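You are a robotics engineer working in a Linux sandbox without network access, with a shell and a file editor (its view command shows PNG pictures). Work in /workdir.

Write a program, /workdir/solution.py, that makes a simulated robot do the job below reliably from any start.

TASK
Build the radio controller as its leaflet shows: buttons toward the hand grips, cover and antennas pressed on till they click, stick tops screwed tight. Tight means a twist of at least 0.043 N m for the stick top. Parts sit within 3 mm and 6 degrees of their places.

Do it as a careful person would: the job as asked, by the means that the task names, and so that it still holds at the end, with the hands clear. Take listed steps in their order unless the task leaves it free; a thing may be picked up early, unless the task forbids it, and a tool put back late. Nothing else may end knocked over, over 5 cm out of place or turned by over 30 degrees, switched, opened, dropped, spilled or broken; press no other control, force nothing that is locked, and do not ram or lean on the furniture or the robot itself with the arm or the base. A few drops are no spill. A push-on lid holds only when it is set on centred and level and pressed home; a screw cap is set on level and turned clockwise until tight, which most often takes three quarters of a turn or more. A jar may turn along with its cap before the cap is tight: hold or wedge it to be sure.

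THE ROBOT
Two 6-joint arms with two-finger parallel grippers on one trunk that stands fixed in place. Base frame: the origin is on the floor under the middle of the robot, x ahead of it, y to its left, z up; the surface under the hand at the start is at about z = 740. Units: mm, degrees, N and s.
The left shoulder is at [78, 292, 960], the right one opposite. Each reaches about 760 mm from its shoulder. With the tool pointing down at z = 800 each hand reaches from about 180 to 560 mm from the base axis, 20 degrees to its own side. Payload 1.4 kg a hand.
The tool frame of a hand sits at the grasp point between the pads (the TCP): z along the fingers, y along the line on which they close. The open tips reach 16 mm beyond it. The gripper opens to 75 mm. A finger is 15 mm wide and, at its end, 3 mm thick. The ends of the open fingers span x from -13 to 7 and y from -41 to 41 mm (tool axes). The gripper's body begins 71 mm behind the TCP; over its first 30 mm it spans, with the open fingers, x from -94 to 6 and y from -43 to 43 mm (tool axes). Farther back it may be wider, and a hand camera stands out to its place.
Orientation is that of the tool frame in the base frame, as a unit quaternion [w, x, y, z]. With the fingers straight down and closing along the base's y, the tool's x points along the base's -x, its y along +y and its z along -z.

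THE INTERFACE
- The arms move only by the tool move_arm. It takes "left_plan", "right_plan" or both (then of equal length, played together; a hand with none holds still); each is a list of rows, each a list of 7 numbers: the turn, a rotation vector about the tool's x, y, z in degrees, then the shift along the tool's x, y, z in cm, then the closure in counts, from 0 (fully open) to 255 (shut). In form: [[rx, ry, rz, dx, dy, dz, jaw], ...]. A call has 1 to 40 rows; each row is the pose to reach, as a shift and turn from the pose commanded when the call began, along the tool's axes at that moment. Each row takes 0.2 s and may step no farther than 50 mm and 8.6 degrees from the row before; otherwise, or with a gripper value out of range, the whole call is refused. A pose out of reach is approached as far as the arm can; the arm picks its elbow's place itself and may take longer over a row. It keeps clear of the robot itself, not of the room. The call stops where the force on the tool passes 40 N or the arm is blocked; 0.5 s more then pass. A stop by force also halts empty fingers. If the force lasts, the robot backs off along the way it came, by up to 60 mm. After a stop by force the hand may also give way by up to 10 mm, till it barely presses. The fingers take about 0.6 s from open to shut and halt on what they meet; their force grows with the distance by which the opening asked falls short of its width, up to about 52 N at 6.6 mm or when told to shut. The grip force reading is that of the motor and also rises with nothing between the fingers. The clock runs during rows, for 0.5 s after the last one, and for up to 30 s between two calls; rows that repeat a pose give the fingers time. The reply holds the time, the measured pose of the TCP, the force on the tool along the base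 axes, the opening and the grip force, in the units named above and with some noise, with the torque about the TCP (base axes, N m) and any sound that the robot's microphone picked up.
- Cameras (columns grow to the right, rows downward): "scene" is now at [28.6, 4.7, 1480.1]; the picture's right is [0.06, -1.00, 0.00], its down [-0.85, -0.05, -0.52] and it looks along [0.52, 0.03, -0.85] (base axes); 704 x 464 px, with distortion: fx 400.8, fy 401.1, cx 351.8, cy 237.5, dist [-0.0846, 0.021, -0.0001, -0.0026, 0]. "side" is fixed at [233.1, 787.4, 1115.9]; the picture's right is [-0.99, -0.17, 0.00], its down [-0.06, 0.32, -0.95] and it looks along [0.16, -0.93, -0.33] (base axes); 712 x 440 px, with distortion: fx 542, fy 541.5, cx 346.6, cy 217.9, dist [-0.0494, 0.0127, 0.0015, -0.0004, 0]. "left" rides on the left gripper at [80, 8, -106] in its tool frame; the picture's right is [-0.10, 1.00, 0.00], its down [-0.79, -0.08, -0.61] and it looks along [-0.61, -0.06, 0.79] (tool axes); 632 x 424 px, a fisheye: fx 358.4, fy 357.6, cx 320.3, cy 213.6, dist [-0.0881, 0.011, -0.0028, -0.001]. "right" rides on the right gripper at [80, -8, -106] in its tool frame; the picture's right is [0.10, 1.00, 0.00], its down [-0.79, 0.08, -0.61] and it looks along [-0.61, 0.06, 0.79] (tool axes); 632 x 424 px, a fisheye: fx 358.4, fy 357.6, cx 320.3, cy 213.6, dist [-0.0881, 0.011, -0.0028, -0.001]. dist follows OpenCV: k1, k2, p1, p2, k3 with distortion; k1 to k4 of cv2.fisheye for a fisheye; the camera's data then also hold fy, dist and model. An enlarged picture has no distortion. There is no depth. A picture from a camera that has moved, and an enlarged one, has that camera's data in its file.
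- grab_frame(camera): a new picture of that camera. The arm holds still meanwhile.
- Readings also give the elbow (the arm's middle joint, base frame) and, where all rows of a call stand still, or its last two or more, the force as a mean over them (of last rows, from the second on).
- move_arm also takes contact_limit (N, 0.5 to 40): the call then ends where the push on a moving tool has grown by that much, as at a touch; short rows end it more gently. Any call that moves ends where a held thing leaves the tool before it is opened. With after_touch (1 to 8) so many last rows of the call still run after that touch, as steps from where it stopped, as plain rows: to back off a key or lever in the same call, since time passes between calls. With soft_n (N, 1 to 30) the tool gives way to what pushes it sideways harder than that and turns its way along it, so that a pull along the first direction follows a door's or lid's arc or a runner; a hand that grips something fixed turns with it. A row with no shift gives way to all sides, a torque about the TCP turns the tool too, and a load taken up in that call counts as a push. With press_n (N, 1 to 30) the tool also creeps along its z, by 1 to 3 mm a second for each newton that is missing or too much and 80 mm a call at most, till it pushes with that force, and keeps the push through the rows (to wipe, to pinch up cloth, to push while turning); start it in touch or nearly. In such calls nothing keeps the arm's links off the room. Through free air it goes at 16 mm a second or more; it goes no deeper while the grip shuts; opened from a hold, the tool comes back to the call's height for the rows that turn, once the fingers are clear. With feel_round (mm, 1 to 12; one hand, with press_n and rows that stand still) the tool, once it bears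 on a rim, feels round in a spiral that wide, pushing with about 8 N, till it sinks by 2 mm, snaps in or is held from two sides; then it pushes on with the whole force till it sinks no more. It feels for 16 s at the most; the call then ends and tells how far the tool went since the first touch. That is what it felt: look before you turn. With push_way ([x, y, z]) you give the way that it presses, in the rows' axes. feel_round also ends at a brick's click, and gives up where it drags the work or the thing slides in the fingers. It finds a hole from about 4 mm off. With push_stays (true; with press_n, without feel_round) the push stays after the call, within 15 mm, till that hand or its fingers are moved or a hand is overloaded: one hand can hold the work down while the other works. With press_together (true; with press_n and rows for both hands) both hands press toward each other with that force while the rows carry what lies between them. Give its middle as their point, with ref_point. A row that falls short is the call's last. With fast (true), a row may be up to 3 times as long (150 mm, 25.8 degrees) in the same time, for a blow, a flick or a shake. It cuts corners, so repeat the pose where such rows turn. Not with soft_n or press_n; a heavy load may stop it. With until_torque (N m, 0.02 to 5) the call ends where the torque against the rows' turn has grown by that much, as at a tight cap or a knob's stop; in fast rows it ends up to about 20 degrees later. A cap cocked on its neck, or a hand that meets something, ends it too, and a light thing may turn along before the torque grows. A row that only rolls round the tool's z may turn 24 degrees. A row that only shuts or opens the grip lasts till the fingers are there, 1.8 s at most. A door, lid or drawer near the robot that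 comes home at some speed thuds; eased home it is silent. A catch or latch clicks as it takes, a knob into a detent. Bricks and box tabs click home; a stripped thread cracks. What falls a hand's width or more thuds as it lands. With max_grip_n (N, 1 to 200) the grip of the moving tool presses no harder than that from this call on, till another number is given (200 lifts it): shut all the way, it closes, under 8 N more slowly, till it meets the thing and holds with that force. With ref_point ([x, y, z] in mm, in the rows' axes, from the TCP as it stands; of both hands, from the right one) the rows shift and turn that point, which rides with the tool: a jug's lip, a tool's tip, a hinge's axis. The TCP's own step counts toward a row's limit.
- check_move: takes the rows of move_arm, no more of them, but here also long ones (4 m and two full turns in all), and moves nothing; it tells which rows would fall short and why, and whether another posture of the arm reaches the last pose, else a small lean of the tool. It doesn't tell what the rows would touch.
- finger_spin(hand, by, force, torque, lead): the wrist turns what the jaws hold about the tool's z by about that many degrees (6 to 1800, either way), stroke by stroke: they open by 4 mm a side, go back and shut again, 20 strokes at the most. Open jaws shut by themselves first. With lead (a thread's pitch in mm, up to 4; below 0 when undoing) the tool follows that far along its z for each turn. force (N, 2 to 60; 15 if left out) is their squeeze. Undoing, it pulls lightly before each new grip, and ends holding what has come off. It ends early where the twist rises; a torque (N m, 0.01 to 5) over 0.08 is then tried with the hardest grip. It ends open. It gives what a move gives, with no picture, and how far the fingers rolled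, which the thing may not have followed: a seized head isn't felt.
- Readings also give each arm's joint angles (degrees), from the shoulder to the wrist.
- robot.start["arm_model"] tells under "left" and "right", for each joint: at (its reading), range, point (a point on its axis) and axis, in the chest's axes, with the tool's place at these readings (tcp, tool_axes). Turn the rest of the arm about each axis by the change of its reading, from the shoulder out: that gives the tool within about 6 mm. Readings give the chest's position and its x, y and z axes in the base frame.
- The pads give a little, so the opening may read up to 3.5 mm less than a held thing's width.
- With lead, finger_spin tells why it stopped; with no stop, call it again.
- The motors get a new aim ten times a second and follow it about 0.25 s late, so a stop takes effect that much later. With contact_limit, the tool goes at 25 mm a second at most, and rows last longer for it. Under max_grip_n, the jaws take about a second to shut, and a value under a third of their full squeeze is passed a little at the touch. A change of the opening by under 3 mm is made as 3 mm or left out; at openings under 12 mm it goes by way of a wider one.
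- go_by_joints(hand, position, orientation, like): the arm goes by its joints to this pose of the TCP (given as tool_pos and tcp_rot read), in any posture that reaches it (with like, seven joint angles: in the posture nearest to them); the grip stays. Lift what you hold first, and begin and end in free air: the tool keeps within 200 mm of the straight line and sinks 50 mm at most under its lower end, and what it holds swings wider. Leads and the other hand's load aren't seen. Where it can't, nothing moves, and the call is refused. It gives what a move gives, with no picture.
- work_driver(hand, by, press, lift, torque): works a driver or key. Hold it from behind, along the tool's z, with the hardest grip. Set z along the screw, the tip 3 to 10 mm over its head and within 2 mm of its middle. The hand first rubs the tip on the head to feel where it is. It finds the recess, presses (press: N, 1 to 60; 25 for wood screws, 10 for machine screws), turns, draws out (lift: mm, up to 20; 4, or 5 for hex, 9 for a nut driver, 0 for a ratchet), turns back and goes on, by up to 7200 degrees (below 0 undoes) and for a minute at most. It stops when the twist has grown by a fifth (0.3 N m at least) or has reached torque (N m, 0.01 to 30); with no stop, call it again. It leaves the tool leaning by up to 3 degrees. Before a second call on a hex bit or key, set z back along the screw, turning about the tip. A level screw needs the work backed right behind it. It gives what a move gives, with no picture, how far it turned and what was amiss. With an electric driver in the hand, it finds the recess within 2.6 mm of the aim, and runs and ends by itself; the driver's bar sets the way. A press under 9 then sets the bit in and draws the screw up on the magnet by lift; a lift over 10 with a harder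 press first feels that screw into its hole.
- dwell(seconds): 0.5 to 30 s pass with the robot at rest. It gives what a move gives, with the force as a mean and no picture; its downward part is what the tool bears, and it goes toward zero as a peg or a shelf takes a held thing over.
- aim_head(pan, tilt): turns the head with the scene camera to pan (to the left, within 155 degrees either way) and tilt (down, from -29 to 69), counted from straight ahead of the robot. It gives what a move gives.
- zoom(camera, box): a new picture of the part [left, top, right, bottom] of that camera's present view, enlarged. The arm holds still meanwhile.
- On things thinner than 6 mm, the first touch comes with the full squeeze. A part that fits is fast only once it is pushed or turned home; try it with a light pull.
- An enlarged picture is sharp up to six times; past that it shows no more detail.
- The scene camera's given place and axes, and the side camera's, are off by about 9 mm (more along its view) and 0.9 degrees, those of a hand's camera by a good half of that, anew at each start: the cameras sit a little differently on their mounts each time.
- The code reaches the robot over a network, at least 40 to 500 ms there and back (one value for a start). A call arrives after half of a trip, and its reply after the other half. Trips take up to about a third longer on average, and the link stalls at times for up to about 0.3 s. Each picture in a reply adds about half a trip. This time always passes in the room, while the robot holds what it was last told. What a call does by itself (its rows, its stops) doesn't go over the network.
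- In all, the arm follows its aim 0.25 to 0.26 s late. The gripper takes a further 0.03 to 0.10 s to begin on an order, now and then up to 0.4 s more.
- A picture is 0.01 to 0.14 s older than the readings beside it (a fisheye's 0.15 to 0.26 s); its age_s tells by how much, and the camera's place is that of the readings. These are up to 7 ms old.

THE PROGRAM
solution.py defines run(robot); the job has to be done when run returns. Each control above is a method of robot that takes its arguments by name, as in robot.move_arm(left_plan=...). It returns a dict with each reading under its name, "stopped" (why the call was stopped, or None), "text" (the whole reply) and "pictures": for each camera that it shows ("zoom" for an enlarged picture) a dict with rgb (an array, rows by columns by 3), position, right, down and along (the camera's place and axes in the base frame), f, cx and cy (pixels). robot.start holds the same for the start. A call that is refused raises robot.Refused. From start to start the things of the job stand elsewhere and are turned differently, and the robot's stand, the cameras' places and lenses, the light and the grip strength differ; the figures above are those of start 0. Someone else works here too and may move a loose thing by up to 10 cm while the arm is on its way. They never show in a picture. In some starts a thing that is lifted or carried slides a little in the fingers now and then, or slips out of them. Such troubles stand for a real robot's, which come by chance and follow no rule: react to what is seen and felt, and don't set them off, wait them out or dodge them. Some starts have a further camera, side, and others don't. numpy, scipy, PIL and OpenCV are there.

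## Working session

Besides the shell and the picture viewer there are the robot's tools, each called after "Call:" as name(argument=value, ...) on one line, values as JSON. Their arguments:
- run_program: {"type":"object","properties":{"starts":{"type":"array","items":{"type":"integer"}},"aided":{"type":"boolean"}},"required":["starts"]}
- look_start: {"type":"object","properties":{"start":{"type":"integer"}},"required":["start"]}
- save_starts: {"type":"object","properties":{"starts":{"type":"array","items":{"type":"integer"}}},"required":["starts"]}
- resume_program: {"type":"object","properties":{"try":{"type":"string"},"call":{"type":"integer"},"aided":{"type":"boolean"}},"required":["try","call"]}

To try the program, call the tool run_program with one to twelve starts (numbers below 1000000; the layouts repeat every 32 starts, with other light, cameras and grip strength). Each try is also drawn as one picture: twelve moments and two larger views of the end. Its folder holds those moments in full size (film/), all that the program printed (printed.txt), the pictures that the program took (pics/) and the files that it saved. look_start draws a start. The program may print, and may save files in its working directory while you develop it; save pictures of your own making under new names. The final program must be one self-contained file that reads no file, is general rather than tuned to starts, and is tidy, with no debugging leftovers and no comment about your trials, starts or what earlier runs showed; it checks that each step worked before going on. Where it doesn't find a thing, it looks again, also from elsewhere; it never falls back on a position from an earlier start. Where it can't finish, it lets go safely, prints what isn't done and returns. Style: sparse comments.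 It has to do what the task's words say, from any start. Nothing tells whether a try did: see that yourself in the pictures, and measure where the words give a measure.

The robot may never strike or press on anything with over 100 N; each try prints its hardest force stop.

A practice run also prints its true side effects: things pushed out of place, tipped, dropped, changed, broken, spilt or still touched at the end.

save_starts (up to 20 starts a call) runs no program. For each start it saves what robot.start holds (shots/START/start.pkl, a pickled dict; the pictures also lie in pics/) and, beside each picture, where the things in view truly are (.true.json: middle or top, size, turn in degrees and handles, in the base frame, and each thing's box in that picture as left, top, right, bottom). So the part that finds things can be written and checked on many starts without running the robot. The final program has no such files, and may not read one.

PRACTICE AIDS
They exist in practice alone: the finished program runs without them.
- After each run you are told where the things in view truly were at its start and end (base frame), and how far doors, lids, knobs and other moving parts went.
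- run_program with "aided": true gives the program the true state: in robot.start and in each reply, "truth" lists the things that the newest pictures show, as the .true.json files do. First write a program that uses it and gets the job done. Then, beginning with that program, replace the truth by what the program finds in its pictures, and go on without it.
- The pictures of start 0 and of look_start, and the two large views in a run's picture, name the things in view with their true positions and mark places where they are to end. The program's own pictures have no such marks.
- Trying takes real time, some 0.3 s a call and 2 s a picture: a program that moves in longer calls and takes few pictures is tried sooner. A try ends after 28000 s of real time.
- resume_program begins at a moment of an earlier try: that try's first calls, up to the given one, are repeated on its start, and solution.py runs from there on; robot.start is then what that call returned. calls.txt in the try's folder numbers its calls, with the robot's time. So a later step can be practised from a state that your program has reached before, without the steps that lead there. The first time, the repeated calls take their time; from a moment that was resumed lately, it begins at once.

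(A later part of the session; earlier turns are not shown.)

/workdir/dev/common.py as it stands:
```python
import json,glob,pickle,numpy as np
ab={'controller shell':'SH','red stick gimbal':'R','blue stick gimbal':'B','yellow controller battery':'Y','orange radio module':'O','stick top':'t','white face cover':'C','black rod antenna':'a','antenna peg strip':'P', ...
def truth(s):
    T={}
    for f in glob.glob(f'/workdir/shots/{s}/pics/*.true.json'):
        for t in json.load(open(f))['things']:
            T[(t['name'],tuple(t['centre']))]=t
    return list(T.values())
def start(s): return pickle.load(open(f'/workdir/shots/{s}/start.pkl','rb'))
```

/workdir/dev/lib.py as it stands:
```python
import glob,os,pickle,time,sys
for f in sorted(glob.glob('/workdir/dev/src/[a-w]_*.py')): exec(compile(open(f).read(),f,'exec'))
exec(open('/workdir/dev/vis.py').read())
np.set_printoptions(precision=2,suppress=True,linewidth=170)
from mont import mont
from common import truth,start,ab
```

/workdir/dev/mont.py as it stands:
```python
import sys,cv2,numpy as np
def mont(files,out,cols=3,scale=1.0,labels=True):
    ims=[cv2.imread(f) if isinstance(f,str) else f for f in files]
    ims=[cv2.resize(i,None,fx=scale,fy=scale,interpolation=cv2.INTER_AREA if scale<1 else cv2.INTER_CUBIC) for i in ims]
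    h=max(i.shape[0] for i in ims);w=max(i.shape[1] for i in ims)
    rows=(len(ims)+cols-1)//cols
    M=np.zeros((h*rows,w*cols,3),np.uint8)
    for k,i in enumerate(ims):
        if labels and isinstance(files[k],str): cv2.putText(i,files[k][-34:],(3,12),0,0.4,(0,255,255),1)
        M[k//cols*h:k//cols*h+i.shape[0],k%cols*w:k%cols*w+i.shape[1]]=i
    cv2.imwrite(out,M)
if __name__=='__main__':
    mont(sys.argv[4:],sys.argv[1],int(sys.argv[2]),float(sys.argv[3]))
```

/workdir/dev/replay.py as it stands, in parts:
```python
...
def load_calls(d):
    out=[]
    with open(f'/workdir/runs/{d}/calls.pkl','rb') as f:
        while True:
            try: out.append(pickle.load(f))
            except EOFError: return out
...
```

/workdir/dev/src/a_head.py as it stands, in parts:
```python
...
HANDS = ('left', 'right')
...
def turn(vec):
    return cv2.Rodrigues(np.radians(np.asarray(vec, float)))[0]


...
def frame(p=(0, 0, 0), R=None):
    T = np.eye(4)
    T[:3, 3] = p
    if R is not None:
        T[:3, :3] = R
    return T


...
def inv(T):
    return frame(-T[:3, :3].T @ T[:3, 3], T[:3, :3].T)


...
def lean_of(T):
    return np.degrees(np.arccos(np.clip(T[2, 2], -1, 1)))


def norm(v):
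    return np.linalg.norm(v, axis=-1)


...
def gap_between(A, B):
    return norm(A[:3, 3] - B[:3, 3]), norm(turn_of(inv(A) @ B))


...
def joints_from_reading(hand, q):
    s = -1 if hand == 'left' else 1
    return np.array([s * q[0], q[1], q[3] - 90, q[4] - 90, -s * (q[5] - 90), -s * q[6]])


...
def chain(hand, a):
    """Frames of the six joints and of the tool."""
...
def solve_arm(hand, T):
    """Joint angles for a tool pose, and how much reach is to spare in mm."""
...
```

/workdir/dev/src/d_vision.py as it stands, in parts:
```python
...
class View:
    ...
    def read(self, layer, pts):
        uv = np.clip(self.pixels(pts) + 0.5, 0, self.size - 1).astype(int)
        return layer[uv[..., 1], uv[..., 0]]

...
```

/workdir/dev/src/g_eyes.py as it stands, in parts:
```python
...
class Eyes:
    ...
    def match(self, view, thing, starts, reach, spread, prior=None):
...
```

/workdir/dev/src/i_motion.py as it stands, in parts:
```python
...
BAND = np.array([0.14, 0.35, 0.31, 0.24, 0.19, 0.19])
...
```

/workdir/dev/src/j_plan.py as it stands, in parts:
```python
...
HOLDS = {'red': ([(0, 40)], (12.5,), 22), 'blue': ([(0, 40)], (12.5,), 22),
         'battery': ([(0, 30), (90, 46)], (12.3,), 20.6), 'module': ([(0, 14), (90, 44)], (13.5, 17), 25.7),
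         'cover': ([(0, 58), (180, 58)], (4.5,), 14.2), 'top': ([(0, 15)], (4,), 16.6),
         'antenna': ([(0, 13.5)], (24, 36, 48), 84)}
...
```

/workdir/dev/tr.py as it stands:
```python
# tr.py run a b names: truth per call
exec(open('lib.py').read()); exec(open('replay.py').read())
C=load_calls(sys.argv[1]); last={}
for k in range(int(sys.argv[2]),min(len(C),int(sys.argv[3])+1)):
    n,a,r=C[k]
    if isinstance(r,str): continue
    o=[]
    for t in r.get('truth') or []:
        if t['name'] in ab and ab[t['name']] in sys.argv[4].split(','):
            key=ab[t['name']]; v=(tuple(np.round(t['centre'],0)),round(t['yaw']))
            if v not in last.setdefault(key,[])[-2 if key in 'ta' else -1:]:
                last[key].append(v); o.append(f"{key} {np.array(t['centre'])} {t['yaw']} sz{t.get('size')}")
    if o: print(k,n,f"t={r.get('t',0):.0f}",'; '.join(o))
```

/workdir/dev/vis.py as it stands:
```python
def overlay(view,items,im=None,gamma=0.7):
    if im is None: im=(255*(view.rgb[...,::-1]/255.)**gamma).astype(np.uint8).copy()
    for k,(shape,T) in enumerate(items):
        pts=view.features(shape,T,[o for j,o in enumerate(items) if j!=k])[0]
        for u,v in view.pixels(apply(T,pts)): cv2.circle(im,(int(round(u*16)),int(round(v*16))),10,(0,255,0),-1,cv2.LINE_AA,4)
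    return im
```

```bash
cd /workdir; grep -v "match\|as a mean" runs/018_start26/log.txt | awk '/PLAN take antenna/{n++} n>=2' | grep -v "track \(red\|blue\|module\|top\|cover\)" | head -60 | cut -c1-210; echo;  grep -v "match\|as a mean" runs/018_start27/log.txt | awk '/PLAN take antenna/{n++} n>=1' | grep -v "track \(red\|blue\|module\|top\|cover\)" | head -50 | cut -c1-210
```

```text
[554] PLAN take antenna right 41 13.5 0 True 1.0443578818263473 2.7676316203853055
[554] route left to [272.5  356.94 970.  ] n17 top 970 0.0s
[556] route right to [616.08 -12.88 871.21] n19 top 970 0.0s
[559] scan right missing [] leaflet 1.35 0.0s
[560] track antenna e0.94 c0.94 seen0.90 [621.1   -9.83 747.99] yaw 30.0 lean 0.0 0.1s
[562] track antenna e0.94 c0.94 seen0.92 [622.21 -10.96 747.99] yaw 30.0 lean 0.0 0.1s
[564] track antenna e0.93 c0.94 seen0.72 [622.3  -10.76 747.98] yaw 30.0 lean 0.0 0.1s
[564] before grip [-2.44  0.38 -0.26 -0.02 -0.41 -0.12]
[565] before grip [ 0.01  0.99  0.42  0.17 -0.07 -0.01]
[568] track antenna e0.87 c0.93 seen0.47 [624.41  -9.   769.55] yaw 30.0 lean 1.7 0.1s
[568] held [ 1.31  0.06  0.82  0.19  1.58 -0.17] 11.7 0
[568] plan True 0.7s
[568] PLAN leave antenna True True 2.7735891965593824 [500.79 162.36 755.5 ]
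[568] route right to [496.38 158.05 825.04] n13 top 838 0.0s
[571] track shell e0.80 c1.00 seen0.20 [432.63 172.44 739.65] yaw -46.9 lean 0.1 0.2s
[571] track antenna e0.79 c0.93 seen0.48 [500.77 162.69 785.35] yaw 45.1 lean 0.4 0.0s
[573] track shell e0.84 c1.00 seen0.15 [432.36 171.69 739.65] yaw -47.0 lean 0.1 0.1s
[573] track antenna e0.82 c0.92 seen0.41 [499.99 162.59 772.46] yaw 45.2 lean 0.2 0.0s
[573] hover 10 [ 0.71  1.4  16.97 -0.18 -0.   -0.  ]
[575] track shell e0.57 c1.00 seen0.15 [431.85 171.63 739.64] yaw -47.0 lean 0.1 0.3s
[575] track antenna e0.81 c0.88 seen0.35 [500.85 159.71 766.96] yaw 45.1 lean 0.5 0.0s
[575] hover 4 [-0.7  -1.76 11.46 -0.37  0.3   0.  ]
[576] in [ 0.96  1.43  4.85 -0.27 -0.14  0.  ] [-4.5 -6.   1.4]
[576] in [ 0.96  1.43  4.85 -0.27 -0.14  0.  ] [-4.5 -6.   1.4]
[576] in [ 0.96  1.43  4.85 -0.27 -0.14  0.  ] [-4.5 -6.   1.4]
[577] track antenna e0.78 c0.96 seen0.24 [502.03 161.71 761.83] yaw 44.9 lean 0.5 0.0s
[577] seen [ 1.31 -2.61  6.35 -0.46 -0.29 -0.  ]
[579] track antenna e0.77 c0.88 seen0.32 [498.23 162.28 766.8 ] yaw 44.7 lean 0.6 0.0s
[579] hover 10 [-0.96  0.34 11.31 -0.08  0.54 -0.  ]
[581] track antenna e0.81 c0.91 seen0.32 [498.42 162.89 767.32] yaw 44.9 lean 0.1 0.0s
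[581] hover 4 [-0.33  0.95 11.83  0.04  0.01  0.  ]
[582] in [ 2.9   0.85  9.05  0.15 -0.72  0.  ] [0.8 1.3 1.3]
[583] in [ 4.23  1.23 10.33  0.17 -1.48  0.  ] [ 7.2  6.9 -0.5]
[584] in [ 4.42  1.69  9.95  0.13 -0.91  0.  ] [4.4 5.8 0.9]
[586] track antenna e0.80 c0.92 seen0.26 [501.73 165.32 764.39] yaw 44.9 lean 0.9 0.0s
[586] seen [ 3.61  0.44  8.92 -0.02 -0.96 -0.  ]
[588] track shell e0.76 c1.00 seen0.15 [431.38 172.25 739.66] yaw -47.0 lean 0.1 0.1s
[588] track antenna e0.79 c0.91 seen0.38 [497.34 164.85 772.08] yaw 45.2 lean 0.2 0.0s
[588] hover 10 [-0.11  3.88 16.6  -0.01  0.11 -0.  ]
[590] track shell none [431.84 172.2  739.64] yaw -46.9 lean 0.1 0.2s
[590] track antenna e0.80 c0.92 seen0.42 [501.51 167.21 775.31] yaw 45.1 lean 1.1 0.0s
[590] hover 4 [ 4.59  2.79 19.86  0.04 -1.15  0.  ]
[591] in [ 2.39 -0.59  7.4   0.04 -0.34 -0.  ] [-1.1  0.4  2. ]
[592] in [ 1.42  0.68  2.81  0.13 -0.28 -0.  ] [ 0.6  2.4 -0.5]
[592] in [ 1.42  0.68  2.81  0.13 -0.28 -0.  ] [ 0.6  2.4 -0.5]
[593] track shell none [431.92 172.02 739.63] yaw -46.9 lean 0.1 0.3s
[593] track antenna e0.81 c0.95 seen0.23 [500.55 163.27 758.02] yaw 45.1 lean 0.1 0.0s
[593] seen [ 1.64  0.95  2.57  0.01 -0.2  -0.  ]
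[595] press 8 [ 1.7  1.8 10. ] [ 0.5   1.09 -0.82  0.11  0.   -0.  ]
[596] NOTE move_arm ['heard: snap', 'stops so far: 1', 'stopped in row 4 (right hand): the arm was blocked; the commanded pose is now the measured one']
[596] TROUBLE right arm: stopped in row 4 (right hand): the arm was blocked
[597] NOTE move_arm ['stops so far: 1']
[598] NOTE move_arm ['stops so far: 1']
[599] track antenna e0.86 c0.95 seen0.21 [494.64 156.64 758.98] yaw 44.8 lean 1.7 0.0s
[599] held [ 0.95  0.12  1.25  0.24  2.32 -0.21] 11.7 0
[599] plan True 0.6s
[599] PLAN leave antenna True True 3.2404840042282768 [500.06 161.44 755.46]
[599] route right to [497.15 156.63 824.91] n6 top 843 0.0s
[600] NOTE move_arm ['stops so far: 1']
[601] NOTE move_arm ['stops so far: 1']

[490] PLAN take antenna right 45 13.5 0 True 1.710343071341609 3.654793711359505
[490] route right to [687.39 -67.2  870.77] n14 top 877 0.0s
[494] scan right missing [] leaflet 1.41 0.0s
[495] track antenna e0.91 c0.94 seen1.00 [698.52 -64.95 748.  ] yaw 15.0 lean 0.0 0.1s
[497] track antenna e0.93 c0.94 seen0.91 [698.75 -64.67 748.  ] yaw 15.0 lean 0.0 0.1s
[499] track antenna e0.91 c0.92 seen0.69 [697.8  -64.88 748.  ] yaw 15.0 lean 0.0 0.1s
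[499] before grip [ 0.42  0.05  0.37 -0.14  0.08 -0.04]
[499] before grip [ 0.42  0.05  0.37 -0.14  0.08 -0.04]
[502] track antenna e0.86 c0.93 seen0.51 [699.35 -63.51 772.96] yaw 15.2 lean 1.7 0.1s
[502] held [-0.55  0.04  1.42  0.37  1.34 -0.03] 11.5 0
[502] plan True 0.5s
[502] PLAN leave antenna True True 3.6544029988147386 [567.46  71.54 755.88]
[502] route right to [562.95  71.56 825.83] n13 top 842 0.0s
[505] track shell none [518.33  23.04 740.01] yaw -96.8 lean 0.0 0.3s
[505] track antenna e0.77 c0.94 seen0.41 [565.68  70.08 779.77] yaw 0.2 lean 0.6 0.0s
[507] track antenna e0.74 c0.92 seen0.31 [566.13  69.53 770.32] yaw 0.3 lean 0.3 0.0s
[507] hover 10 [-1.89 -1.56 14.44 -0.27  0.13  0.  ]
[509] track antenna e0.79 c0.85 seen0.22 [568.19  71.85 768.88] yaw 0.4 lean 0.3 0.0s
[509] hover 4 [-0.26  1.36 13.    0.33 -0.13  0.  ]
[510] in [ 0.99 -0.98  3.99 -0.21 -0.06  0.  ] [0.7 0.9 1.2]
[510] in [ 0.99 -0.98  3.99 -0.21 -0.06  0.  ] [0.7 0.9 1.2]
[510] in [ 0.99 -0.98  3.99 -0.21 -0.06  0.  ] [0.7 0.9 1.2]
[511] seen [ 0.39 -0.03  4.08 -0.17 -0.03  0.  ]
[513] press 8 [-6.9 -4.4  8.4] [-0.06 -0.3  -3.11 -0.53  0.2  -0.  ]
[514] NOTE move_arm ['heard: snap', 'stops so far: 1', 'stopped in row 4 (right hand): the arm was blocked; the commanded pose is now the measured one']
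[514] TROUBLE right arm: stopped in row 4 (right hand): the arm was blocked
[515] NOTE move_arm ['stops so far: 1']
[516] NOTE move_arm ['stops so far: 1']
[517] NOTE move_arm ['stops so far: 1']
[517] press 8 [ 1.5  2.8 10.7] [-0.07  0.06 -3.89 -0.74  0.08  0.  ]
[518] NOTE move_arm ['stops so far: 1']
[518] press 16 [-6.6 -2.9 18.9] [-2.94  0.08 -9.05 -1.13  0.4  -0.  ]
[519] NOTE move_arm ['stops so far: 2', 'stopped in row 4 (right hand): the arm was blocked; the commanded pose is now the measured one']
[519] TROUBLE right arm: stopped in row 4 (right hand): the arm was blocked
[520] NOTE move_arm ['stops so far: 2']
[521] NOTE move_arm ['stops so far: 2']
[522] NOTE move_arm ['stops so far: 2']
[522] press 8 [ 0.8  1.8 12.8] [ 0.14  0.17 -4.52 -0.62  0.41 -0.  ]
[523] NOTE move_arm ['stops so far: 3', 'stopped in row 4 (right hand): the arm was blocked; the commanded pose is now the measured one']
[523] TROUBLE right arm: stopped in row 4 (right hand): the arm was blocked
[524] NOTE move_arm ['stops so far: 3']
[525] NOTE move_arm ['stops so far: 3']
[526] NOTE move_arm ['stops so far: 3']
[526] press 8 [-6.7 -4.4  9.8] [ 0.1   0.31 -4.76 -0.8   0.33  0.  ]
[527] NOTE move_arm ['stops so far: 4', 'stopped in row 4 (right hand): the arm was blocked; the commanded pose is now the measured one']
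[527] TROUBLE right arm: stopped in row 4 (right hand): the arm was blocked
[528] NOTE move_arm ['stops so far: 4']
[529] NOTE move_arm ['stops so far: 4']
[530] NOTE move_arm ['stops so far: 4']
[530] press 8 [-4.2 -3.5 10.9] [ 1.22 -0.51 -4.88 -0.73  0.12  0.  ]
```

```bash
cd /workdir/dev; cat > t27.py <<'E'
# hover errors against spare reach and tilt
exec(open('lib.py').read()); exec(open('replay.py').read()); import re
rows=[]; ins=[]
for d in sorted(os.listdir('../runs')):
    if not d.startswith(sys.argv[1]): continue
    C=load_calls(d); first=None
    for l in open(f'../runs/{d}/log.txt'):
        m=re.match(r'\[(\d+)\] hover (\d+) \[(.*)\]',l)
        if m:
            k=int(m[1])-1
            if C[k][0]!='move_arm': continue
            n,a,r=C[k]; h='left' if 'left_plan' in a else 'right'; q=joints_from_reading(h,r[h+'_joint angles']); T=chain(h,q)[-1]
            e=np.array(m[3].split(),float); ent={'top':4.6,'antenna':8.8}.get(kind,11)
            rows.append((solve_arm(h,T)[1],180-lean_of(T),norm(e[:2]),e[2]-ent-int(m[2]),int(m[2])))
            if m[2]=='4': first=rows[-1]
        if 'PLAN leave' in l: kind=l.split()[3]
        m=re.match(r'\[(\d+)\] in \[(.*?)\]',l)
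        if m and first: e=np.array(m[2].split(),float); ins.append((first[0],first[1],e[2]<ent-2.3 and norm(e[:2])<2.2,kind)); first=None
R=np.array(rows)
for lo,hi in ((0,6),(6,10),(10,16),(16,25),(25,50),(50,100),(100,400)):
    s=R[(R[:,0]>=lo)&(R[:,0]<hi)]; i=[x[2] for x in ins if lo<=x[0]<hi]
    if len(s): print(lo,hi,len(s),'tilt %.0f lat rms %.2f z mean %.2f sd %.2f'%(s[:,1].mean(),np.sqrt((s[:,2]**2).mean()),s[:,3].mean(),s[:,3].std()),'first in',sum(i),len(i))
for k in HOLDS: i=[x[2] for x in ins if x[3]==k]; print(k,sum(i),len(i))
E
python3 t27.py 018; python3 tr.py 018_start12 330 385 SH; grep "stroke \|track \(shell\|red\|top\|cover\)" ../runs/018_start12/log.txt | awk -F'[][]' '$2>=280 && $2<=362' | cut -c1-120 | grep -v "stroke [0-9]\{3\} " | tail -42
```

```text
0 6 1 tilt 20 lat rms 3.02 z mean 4.74 sd 0.00 first in 0 0
6 10 5 tilt 23 lat rms 2.05 z mean -0.11 sd 3.55 first in 1 2
10 16 11 tilt 25 lat rms 2.19 z mean -0.74 sd 3.39 first in 4 6
16 25 21 tilt 19 lat rms 2.01 z mean -1.54 sd 1.96 first in 7 8
25 50 61 tilt 15 lat rms 1.63 z mean -1.55 sd 1.55 first in 28 33
50 100 41 tilt 11 lat rms 1.73 z mean -1.56 sd 1.32 first in 14 21
100 400 86 tilt 6 lat rms 2.02 z mean -1.48 sd 0.92 first in 24 43
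red 8 14
blue 8 18
battery 10 12
module 9 12
cover 9 12
top 19 23
antenna 15 22
330 move_arm t=437 SH [491.  46. 752.] -24.0 sz[160.0, 118.0, 25.0]
355 move_arm t=523 SH [492.  47. 752.] -27.0 sz[160.0, 118.0, 25.0]
360 move_arm t=542 SH [492.  46. 752.] -29.0 sz[160.0, 118.0, 25.0]
366 move_arm t=561 SH [492.  46. 752.] -30.0 sz[160.0, 118.0, 25.0]
371 move_arm t=580 SH [492.  48. 752.] -30.0 sz[160.0, 118.0, 25.0]
[283] track red e0.58 c1.00 seen0.18 [453.08  68.88 744.97] yaw 66.3 lean 0.2 0.1s
[283] track top e0.65 c1.00 seen1.00 [452.98  68.54 784.65] yaw 15.2 lean 0.2 0.0s
[288] track shell e0.84 c1.00 seen0.37 [495.19  49.11 740.  ] yaw -24.2 lean 0.0 0.1s
[288] track cover e0.93 c0.82 seen0.83 [495.28  49.43 756.04] yaw -24.0 lean 0.0 0.0s
[288] track red e0.67 c1.00 seen0.18 [452.44  69.05 745.84] yaw 66.5 lean 0.3 0.1s
[288] track top e0.71 c1.00 seen1.00 [453.04  68.95 785.58] yaw 75.0 lean 0.1 0.0s
[290] track shell e0.86 c1.00 seen0.35 [494.71  48.63 740.  ] yaw -24.4 lean 0.0 0.1s
[290] track cover e0.94 c0.82 seen0.78 [494.96  48.72 756.05] yaw -24.2 lean 0.1 0.0s
[290] track red e0.70 c1.00 seen0.19 [452.4   68.23 745.96] yaw 65.9 lean 0.3 0.1s
[290] track top e0.73 c1.00 seen1.00 [453.01  67.98 785.62] yaw 74.9 lean 0.0 0.0s
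[292] track shell e0.88 c1.00 seen0.31 [494.95  48.45 740.  ] yaw -24.4 lean 0.0 0.1s
[292] track cover e0.93 c0.76 seen0.76 [495.09  48.69 756.08] yaw -24.2 lean 0.1 0.0s
[292] track red e0.70 c1.00 seen0.18 [452.75  68.22 746.  ] yaw 65.9 lean 0.3 0.1s
[292] track top e0.65 c1.00 seen1.00 [453.09  67.92 785.67] yaw 74.9 lean 0.0 0.0s
[302] track shell e0.77 c1.00 seen0.18 [494.85  48.32 740.  ] yaw -24.5 lean 0.0 0.1s
[302] track cover e0.95 c1.00 seen0.76 [494.88  48.27 756.12] yaw -24.4 lean 0.1 0.0s
[302] track red none [452.63  67.96 746.02] yaw 65.7 lean 0.3 0.1s
[302] track top e0.68 c1.00 seen1.00 [452.93  67.26 784.68] yaw 74.7 lean 0.0 0.0s
[313] track shell e0.78 c1.00 seen0.18 [494.57  47.85 740.  ] yaw -24.5 lean 0.0 0.1s
[313] track cover e0.95 c1.00 seen0.76 [494.59  47.75 756.13] yaw -24.3 lean 0.0 0.0s
[313] track top e0.71 c1.00 seen1.00 [452.3   66.59 783.78] yaw 74.7 lean 0.2 0.0s
[318] stroke 1050 0.034 1.15 [ 1.6 -1.2 -0.7]
[324] track shell e0.78 c1.00 seen0.21 [494.51  47.76 740.  ] yaw -24.8 lean 0.0 0.1s
[324] track cover e0.95 c1.00 seen0.73 [495.13  47.79 756.12] yaw -24.4 lean 0.0 0.0s
[324] track top e0.69 c1.00 seen1.00 [452.85  66.63 782.55] yaw 74.7 lean 0.2 0.0s
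[324] stroke 1260 0.028 0.31 [ 1.1 -0.6 -0.7]
[329] stroke 1470 0.025 0.0 [ 0.8  0.2 -0.2]
[335] track shell e0.77 c1.00 seen0.22 [494.27  47.47 740.01] yaw -25.0 lean 0.0 0.1s
[335] track cover e0.94 c1.00 seen0.75 [494.87  47.41 756.12] yaw -24.5 lean 0.0 0.0s
[335] track top e0.71 c1.00 seen1.00 [452.51  66.22 781.69] yaw 74.6 lean 0.3 0.0s
[335] stroke 1680 0.021 -0.55 [ 0.3 -0.6 -1.4]
[340] stroke 1890 0.004 -0.55 [ 2.3 -1.1 -0.7]
[346] track shell e0.77 c1.00 seen0.18 [494.45  47.33 740.01] yaw -24.5 lean 0.0 0.1s
[346] track cover e0.95 c1.00 seen0.74 [494.57  47.35 756.12] yaw -24.3 lean 0.0 0.0s
[346] track top e0.71 c1.00 seen1.00 [452.28  66.05 780.69] yaw 74.7 lean 0.3 0.0s
[346] stroke 2100 0.013 -1.55 [ 2.  -1.9 -0.3]
[352] track shell e0.79 c1.00 seen0.21 [494.76  47.7  740.01] yaw -25.0 lean 0.0 0.1s
[352] track cover e0.95 c1.00 seen0.76 [495.22  47.75 756.12] yaw -24.6 lean 0.0 0.0s
[352] track red none [453.05  67.62 746.05] yaw 65.4 lean 0.3 0.1s
[352] track top e0.66 c1.00 seen1.00 [453.08  66.71 780.69] yaw 74.5 lean 0.2 0.0s
[352] stroke 2310 0.089 -1.56 [ 0.4  0.7 -0.2]
[357] stroke 2520 0.058 -1.56 [ 1.8 -0.7 -0.4]
```

```bash
cd /workdir; grep -v "match\|as a mean" runs/018_start3/log.txt | awk '/PLAN leave blue/{n++} n==1' | grep "hover\| in \|seen \[\|held" | uniq | cut -c1-120; grep -B12 "TROUBLE the top is not seen" runs/018_start1/log.txt | cut -c1-150; grep -B5 "TROUBLE the fingers do not" runs/018_start12/log.txt | cut -c1-150; grep -B3 -A4 "no clear way" runs/018_start18/log.txt | cut -c1-150
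```

```text
[90] hover 10 [-2.3   0.71 20.3   0.16  0.28 -0.  ]
[92] hover 4 [-1.64  0.42 14.12  0.22  0.38  0.  ]
[93] in [-2.68  1.66  9.84  0.13  0.38  0.01] [-2.5  0.7  5.2]
[94] in [-2.85  0.23 10.02  0.24  0.76 -0.18] [-1.6  1.6  4.1]
[95] in [-2.32  1.53 10.    0.    0.74  0.02] [0.9 0.  4.8]
[97] seen [-3.28  0.74 10.48  0.23  0.81 -0.09]
[99] hover 10 [-1.28 -0.01 19.1   0.15  0.47 -0.06]
[101] hover 4 [-0.1  -0.6  15.75 -0.03 -0.16 -0.  ]
[102] in [-1.82  0.61 10.98  0.02  0.11  0.1 ] [-0.6  0.7  6. ]
[103] in [-1.59  0.39 10.79  0.1   0.38 -0.09] [-1.   0.4  3.3]
[104] in [-1.58  0.71 10.75  0.03  0.51  0.01] [-0.3  1.2  5.4]
[106] seen [-2.49  0.22 10.68  0.13  0.58 -0.13]
[108] hover 10 [-0.91  0.36 17.75  0.22  0.28 -0.09]
[110] hover 4 [-0.99  0.32 14.91  0.12  0.05 -0.07]
[111] in [-2.13  0.67 11.    0.12  0.27 -0.  ] [-1.5  1.3  5.3]
[112] in [-1.5   0.96 11.17  0.18  0.68 -0.17] [ 0.3 -0.3  5.1]
[113] in [-2.13  0.35 11.14  0.22  0.77 -0.36] [0.3 0.2 5.6]
[115] seen [-2.56  0.66 10.66  0.1   0.63 -0.23]
[117] hover 10 [-0.93  0.55 19.28  0.16  0.2   0.08]
[119] hover 4 [-0.55  0.4  16.2   0.24 -0.05 -0.1 ]
[120] in [-2.07  1.14 11.13  0.19  0.6  -0.12] [ 1.4 -0.2  6.5]
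[121] in [-2.57  0.34 11.31  0.21  0.48 -0.23] [-1.3  0.3  5. ]
[122] in [-1.99  1.32 10.84  0.34  0.86 -0.03] [-1.6  1.1  5.4]
[124] seen [-2.68  1.02 10.75  0.38  0.72 -0.08]
[127] held [1.   0.1  1.43 0.37 0.49 0.39] 38.9 0
[246] RESULT cover [ 0.16  0.15 -0.02  0.01 -0.17 -0.08] True True True
[247] scan scene missing [] leaflet 1.36 0.1s
[247] plan True 0.6s
[247] PLAN take top left -12 15 0 True 0.2288159488316811 0.15764542278857513
[247] route right to [ 272.5  -356.94  970.  ] n19 top 970 0.0s
[249] route left to [205.16 -33.32 796.23] n38 top 969 0.0s
[252] scan left missing [] leaflet 1.36 0.0s
[253] track top e0.71 c1.00 seen1.00 [206.26 -35.35 740.  ] yaw -30.0 lean 0.0 0.0s
[255] track top e0.70 c1.00 seen1.00 [204.86 -36.02 740.  ] yaw -30.0 lean 0.0 0.0s
[257] match    top n1 r3 e0.14 c1.00 seen1.00 0.0s
[257] match    top n1 r18 e0.15 c1.00 seen1.00 0.0s
[257] track top none [204.86 -36.02 740.  ] yaw -30.0 lean 0.0 0.1s
[257] TROUBLE the top is not seen where it was
[537] track antenna e0.88 c0.94 seen1.00 [646.82 -27.15 748.  ] yaw 30.0 lean 0.0 0.1s
[539] track antenna e0.88 c0.94 seen1.00 [649.15 -26.88 748.  ] yaw 30.0 lean 0.0 0.1s
[541] track antenna e0.91 c0.92 seen0.76 [648.79 -26.63 748.  ] yaw 30.0 lean 0.0 0.1s
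[541] before grip [-1.99 -0.87 -0.59  0.05 -0.43 -0.17]
[542] before grip [ 4.88  0.15  3.63  0.12  0.37 -0.12]
[543] TROUBLE the fingers do not get round the antenna
[381] PLAN take top right -30 15 0 True 2.6667056724951017 1.0010770518564673
[381] route left to [272.5  356.94 970.  ] n21 top 970 0.0s
[383] route right to [ 548.93 -240.58  795.8 ] NONE 0.6s
[383] TROUBLE the right arm has no clear way
[387] track antenna e0.92 c0.80 seen1.00 [ 548.72 -158.43  747.99] yaw -0.0 lean 0.0 0.0s
[387] scan scene missing [] leaflet 1.33 0.1s
[387] plan True 1.4s
[387] PLAN take top right 45 15 0 False 1.2201429361675489 1.0787287005351605
```

```bash
cd /workdir/dev; cat > t28.py <<'E'
# joint lag against direction of the last motion, free moves only
exec(open('lib.py').read()); exec(open('replay.py').read()); import re
ALL={}
for d in sorted(os.listdir('../runs')):
    if not d.startswith(sys.argv[1]): continue
    C=load_calls(d); st=C[0][2]; q={h:joints_from_reading(h,st[h+'_joint angles']) for h in HANDS}; T={h:chain(h,q[h])[-1] for h in HANDS}; rows=[]; ok={h:True for h in HANDS}
    hov={int(m[1])-1 for l in open(f'../runs/{d}/log.txt') if (m:=re.match(r'\[(\d+)\] hover',l))}
    for k,(n,a,r) in enumerate(C):
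        if n!='move_arm' or isinstance(r,str): continue
        h='left' if 'left_plan' in a else 'right'; P=[T[h]]+[T[h]@frame(np.array(x[3:6])*10,turn(x[:3])) for x in a[h+'_plan']]
        A=np.array([solve_arm(h,p)[0] for p in P]); T[h]=P[-1]; q1=joints_from_reading(h,r[h+'_joint angles'])
        if r['stopped']: ok[h]=False
        if ok[h]: rows.append(dict(k=k,h=h,A=A,q0=q[h],q1=q1,hover=k in hov,z=T[h][2,3],F=np.array(r[h+'_force']),gap=r[h+'_finger_gap'],grip=r[h+'_grip_force']))
        q[h]=q1
    ALL[d]=rows
pickle.dump(ALL,open('/tmp/lag.pkl','wb'))
for d,rows in ALL.items():
  for h in HANDS:
    R=[r for r in rows if r['h']==h and (r['hover'] or r['grip']<3)]
    lag=np.array([r['A'][-1]-r['q1'] for r in R]); mv=np.array([r['A'][-1]-r['A'][max(-4,-len(r['A']))] for r in R]); tot=np.array([r['q1']-r['q0'] for r in R])
    if len(R)<30: continue
    o=[]
    for j in range(6):
        p=lag[(mv[:,j]>0.15)&(tot[:,j]>0.4),j]; m=lag[(mv[:,j]<-0.15)&(tot[:,j]<-0.4),j]
        o.append(f'{(np.median(p)-np.median(m))/2:5.2f}{(np.median(p)+np.median(m))/2:+.2f}~{np.r_[p-np.median(p),m-np.median(m)].std():.2f}' if len(p)>2 and len(m)>2 else ' '*15)
    print(d[9:].ljust(2),h[0],' '.join(o))
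E
python3 t28.py 018
```

```text
1  l                  0.28-0.22~0.24  0.28-0.24~0.32  0.45+0.19~0.40                                
1  r  0.11-0.04~0.14  0.33-0.07~0.14  0.17+0.01~0.19  0.19+0.02~0.20                  0.15+0.01~0.11
12 l  0.18-0.06~0.10  0.42-0.06~0.27  0.41-0.20~0.52  0.24+0.10~0.24  0.04+0.09~0.09  0.14+0.08~0.16
12 r  0.19-0.06~0.10  0.38-0.09~0.40  0.38+0.09~0.98  0.38+0.05~0.41  0.06+0.04~0.12  0.06-0.08~0.14
13 r  0.16+0.10~0.19  0.41-0.10~0.26  0.07-0.13~0.30  0.12-0.03~0.26  0.20-0.01~0.16  0.17-0.00~0.19
14 l  0.16+0.04~0.17  0.28+0.04~0.18  0.40-0.26~0.36  0.30+0.13~0.28                  0.30-0.02~0.14
14 r  0.16+0.04~0.09  0.38-0.11~0.30  0.20+0.12~0.50  0.19-0.06~0.36  0.26+0.07~0.10  0.15-0.17~0.19
18 l  0.13+0.14~0.06  0.28-0.01~0.28  0.27-0.09~0.49  0.29+0.11~0.36  0.21+0.02~0.10  0.27+0.03~0.15
18 r  0.20-0.32~0.19  0.37+0.01~0.24  0.23+0.34~0.61  0.26-0.12~0.37  0.13-0.03~0.14  0.05+0.16~0.23
2  l  0.08+0.01~0.15  0.32+0.02~0.28  0.27-0.12~0.43  0.18+0.02~0.28  0.20+0.00~0.13  0.23+0.04~0.22
2  r  0.14+0.09~0.15  0.31-0.04~0.20  0.14+0.15~0.30  0.28+0.10~0.25                  0.21-0.13~0.08
26 l  0.13+0.11~0.13  0.37-0.04~0.25  0.18-0.04~0.38  0.18-0.00~0.26  0.13+0.09~0.13  0.22-0.08~0.16
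26 r  0.21-0.12~0.13  0.29-0.10~0.29  0.25+0.28~0.51  0.34+0.05~0.41  0.16+0.03~0.12  0.07+0.05~0.18
27 l  0.34+0.09~0.31  0.36-0.17~0.37  0.25+0.13~0.51  0.22-0.09~0.37  0.20+0.04~0.13  0.22+0.05~0.28
27 r  0.13+0.03~0.11  0.34-0.05~0.36  0.00+0.06~0.55  0.04-0.06~0.43  0.25+0.05~0.15  0.25-0.03~0.19
3  l  0.13-0.05~0.10  0.37-0.03~0.16  0.13-0.18~0.21  0.19+0.03~0.19                  0.16+0.13~0.16
3  r  0.15-0.10~0.10  0.38+0.12~0.30  0.25-0.19~0.54  0.24+0.01~0.36                  0.26+0.09~0.20
5  l                  0.30-0.07~0.23  0.30-0.11~0.19  0.24+0.05~0.22                  0.30-0.10~0.19
5  r  0.16-0.11~0.11  0.38-0.05~0.26  0.17+0.03~0.46  0.30+0.10~0.41  0.25+0.11~0.12  0.26+0.04~0.14
7  l  0.19-0.01~0.11  0.37-0.03~0.21  0.22-0.07~0.28  0.29+0.02~0.19  0.23-0.04~0.08  0.24-0.01~0.18
7  r                  0.38-0.06~0.26  0.17-0.13~0.42  0.27-0.07~0.30                                
8  r  0.09-0.08~0.12  0.36-0.04~0.18  0.24-0.08~0.31  0.21-0.02~0.24  0.18+0.05~0.07  0.25+0.14~0.17
```

```bash
cd /workdir/dev; cat > t29.py <<'E'
exec(open('lib.py').read())
ALL=pickle.load(open('/tmp/lag.pkl','rb'))
for rows in ALL.values():
    for r in rows: r['P']=[chain(r['h'],a)[-1] for a in r['A'][-7:]]; r['pre']=r['A'][:-7]
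def test(floor,B,show=False):
    out=[]; ser=[]
    for d,rows in ALL.items():
        E={h:np.eye(4) for h in HANDS}; n={h:np.zeros(6) for h in HANDS}
        for r in rows:
            h=r['h']
            if not(r['hover'] or r['grip']<3) or abs(r['A'][-1]-r['A'][0]).max()<0.01: continue
            A=[solve_arm(h,E[h]@p)[0] for p in r['P']]; q=r['q0']; A=list(r['pre']+A[0]-r['A'][-len(A)])+A
            for a in A[1:]: q=np.clip(q,a-B,a+B)
            edge=(np.abs(q-A[-1])>B-1e-6)&(np.abs(r['q1']-r['q0'])>0.15)
            if r['hover']:
                e=chain(h,r['q1'])[-1][:3,3]-chain(h,q)[-1][:3,3]; e=turn((0,0,-q[0]))@e; out.append(np.r_[e,solve_arm(h,r['P'][-1])[1],r['k']])
            if floor:
                n[h]+=edge; g=np.maximum(1/(n[h]+1.5),floor)*edge
                E[h]=chain(h,A[-1]+g*np.clip(r['q1']-q,-1,1))[-1]@inv(r['P'][-1])
    o=np.array(out); near=o[o[:,3]>25]; pair=np.flatnonzero(np.diff(near[:,4])==2)
    print(floor,'near mean',near[:,:3].mean(0),'sd',near[:,:3].std(0),'autocorr',[round(np.corrcoef(near[pair,i],near[pair+1,i])[0,1],2) for i in range(3)],'far sd',o[o[:,3]<=25,:3].std(0))
for f in (0,0.05,0.15,0.3): test(f,BAND)
E
python3 t29.py | sed 's/np.float64//g'
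```

```text
0 near mean [-0.99 -0.17 -1.16] sd [1.13 0.83 1.18] autocorr [(0.13), (0.13), (0.21)] far sd [1.59 1.11 2.77]
0.05 near mean [-0.35 -0.12 -0.59] sd [1.12 0.85 1.2 ] autocorr [(-0.02), (0.15), (0.12)] far sd [1.34 0.92 2.65]
0.15 near mean [-0.32 -0.1  -0.53] sd [1.12 0.87 1.19] autocorr [(-0.07), (0.15), (0.06)] far sd [1.25 0.94 2.51]
0.3 near mean [-0.26 -0.11 -0.48] sd [1.13 0.88 1.23] autocorr [(-0.18), (0.16), (0.04)] far sd [1.22 0.94 2.46]
```

```bash
cd /workdir/dev; cat > t30.py <<'E'
exec(open('lib.py').read())
ALL=pickle.load(open('/tmp/lag.pkl','rb')); out=[]
for d,rows in ALL.items():
    for i,r in enumerate(rows):
        h=r['h']; A=r['A']; q=r['q0']; B=BAND
        if not(r['hover'] or r['grip']<3): continue
        for a in A[1:]: q=np.clip(q,a-B,a+B)
        e=turn((0,0,-q[0]))@(chain(h,r['q1'])[-1][:3,3]-chain(h,q)[-1][:3,3]); P=[chain(h,a)[-1] for a in A[[0,-2,-1]]]
        out.append(np.r_[e,solve_arm(h,P[-1])[1],r['gap'] if r['hover'] else -1,len(A)-1,gap_between(P[0],P[2])[0],gap_between(P[1],P[2])[0],r['q1']-q,P[2][2,3]-P[1][2,3],np.abs(r['q1']-r['q0']).max()])
o=np.array(out); o=o[o[:,3]>25]
def rep(n,s): print(n.ljust(16),len(s),'mean',s[:,:3].mean(0),'sd',s[:,:3].std(0),'joint mean',s[:,8:12].mean(0)) if len(s) else 0
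for n,lo,hi in(('gimbal',37,41),('bat',28,30),('bat46',44.5,46),('top/mod',12.5,14),('ant',11,12.2),('cover',56,58)): rep(n,o[(o[:,4]>lo)&(o[:,4]<hi)])
e=o[o[:,4]<0]
for lo,hi in((0,0.01),(0.01,3),(3,8),(8,20),(20,60),(60,999)): rep(f'empty {lo}-{hi}',e[(e[:,6]>=lo)&(e[:,6]<hi)])
rep('down',e[e[:,14]<-1]); rep('up',e[e[:,14]>1])
hv=o[o[:,4]>0]
for k in(1,2,3,4,5): rep(f'hover rows {k}',hv[hv[:,5]==k])
s=e[e[:,6]<0.01]; print('still: joint motion pct',np.percentile(s[:,15],[50,75,90]))
E
python3 t30.py
```

```text
gimbal           53 mean [-0.94  0.12 -1.13] sd [1.23 0.72 1.02] joint mean [-0.    0.12  0.1  -0.03]
bat              13 mean [-1.46 -0.3  -2.35] sd [0.5  1.02 0.92] joint mean [-0.04  0.15  0.31 -0.15]
bat46            8 mean [-1.29 -0.47 -1.78] sd [1.21 0.64 0.99] joint mean [-0.04  0.13  0.2  -0.09]
top/mod          39 mean [-0.67 -0.2  -0.81] sd [0.99 0.8  1.02] joint mean [-0.03  0.05  0.12 -0.06]
ant              22 mean [-0.64 -0.49 -0.88] sd [1.09 0.84 1.32] joint mean [-0.04  0.05  0.12 -0.04]
cover            16 mean [-1.52 -0.28 -1.32] sd [1.2  0.87 1.23] joint mean [-0.04  0.06  0.18  0.06]
empty 0-0.01     506 mean [ 0.   -0.05 -0.07] sd [0.93 0.77 0.84] joint mean [-0.01  0.01  0.01 -0.03]
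empty 0.01-3     27 mean [-0.99  0.1  -0.98] sd [0.74 0.85 0.79] joint mean [-0.04 -0.01  0.28 -0.2 ]
empty 3-8        146 mean [-0.56 -0.26 -0.85] sd [0.91 1.23 0.84] joint mean [-0.05  0.07  0.08 -0.06]
empty 8-20       217 mean [-0.63  0.12 -0.28] sd [1.04 0.84 1.13] joint mean [0.01 0.   0.08 0.01]
empty 20-60      168 mean [-0.4  -0.01 -0.69] sd [0.98 0.87 1.05] joint mean [-0.01  0.06  0.08 -0.05]
empty 60-999     203 mean [-0.31 -0.05 -0.44] sd [1.42 1.17 1.25] joint mean [-0.01  0.01  0.09 -0.05]
down             354 mean [-0.66  0.03 -0.45] sd [1.29 0.96 1.18] joint mean [-0.    0.01  0.12 -0.03]
up               210 mean [-0.17  0.   -0.56] sd [0.96 0.96 1.11] joint mean [ 0.    0.05  0.04 -0.04]
hover rows 1     93 mean [-0.84 -0.33 -1.12] sd [1.14 0.87 1.22] joint mean [-0.05  0.11  0.09 -0.02]
hover rows 2     67 mean [-1.11  0.02 -1.16] sd [1.09 0.73 1.09] joint mean [ 0.    0.05  0.21 -0.07]
hover rows 4     1 mean [-3.33  0.17 -3.14] sd [0. 0. 0.] joint mean [ 0.   -0.01  0.74 -0.05]
hover rows 5     7 mean [-1.41  0.06 -1.5 ] sd [0.97 0.68 1.2 ] joint mean [ 0.01  0.09  0.2  -0.02]
still: joint motion pct [0.1 0.3 0.5]
```

```bash
cd /workdir/dev; cat > t31.py <<'E'
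exec(open('lib.py').read()); import re
res=collections.defaultdict(list); blocked=collections.defaultdict(list)
for d in sorted(os.listdir('../runs')):
    if not d.startswith(sys.argv[1]): continue
    for l in open(f'../runs/{d}/log.txt'):
        if 'PLAN leave' in l: kind=l.split()[3]; ent={'top':4.6,'antenna':8.8}.get(kind,11); kind='gim' if kind in('red','blue') else kind
        if m:=re.match(r'\[(\d+)\] hover 4',l): ins={}
        if m:=re.match(r'\[(\d+)\] in \[(.*?)\]',l): ins[m[1]]=np.array(m[2].split(),float)
        if m:=re.match(r'\[(\d+)\] seen \[(.*?)\]',l):
            e=np.array(m[2].split(),float); ok=e[2]<ent-2.3; last=list(ins.values())[-1]
            res[kind].append((str(len(ins)+(last[2]>ent-2.3))) if ok else 'x')
            if not ok: blocked[kind].append(f'({e[0]:.1f},{e[1]:.1f},{e[2]-ent:.1f})')
for k in res: print(k,''.join(sorted(res[k])),' '.join(blocked[k]))
E
python3 t31.py 018
```

```text
gim 111111111111111122222224xxxxxxxx (2.9,-0.8,-0.5) (-1.1,2.0,-1.0) (-3.8,-0.4,-0.2) (-3.3,0.7,-0.5) (-2.5,0.2,-0.3) (-2.6,0.7,-0.3) (-2.7,1.0,-0.2) (1.5,-1.9,-0.3)
battery 111111111122 
module 111111111222 
cover 111111111222 
top 1111111111111111111224x (-1.4,1.6,-0.5)
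antenna 11111111111111122334xx (0.3,2.6,1.4) (3.6,0.4,0.1)
```

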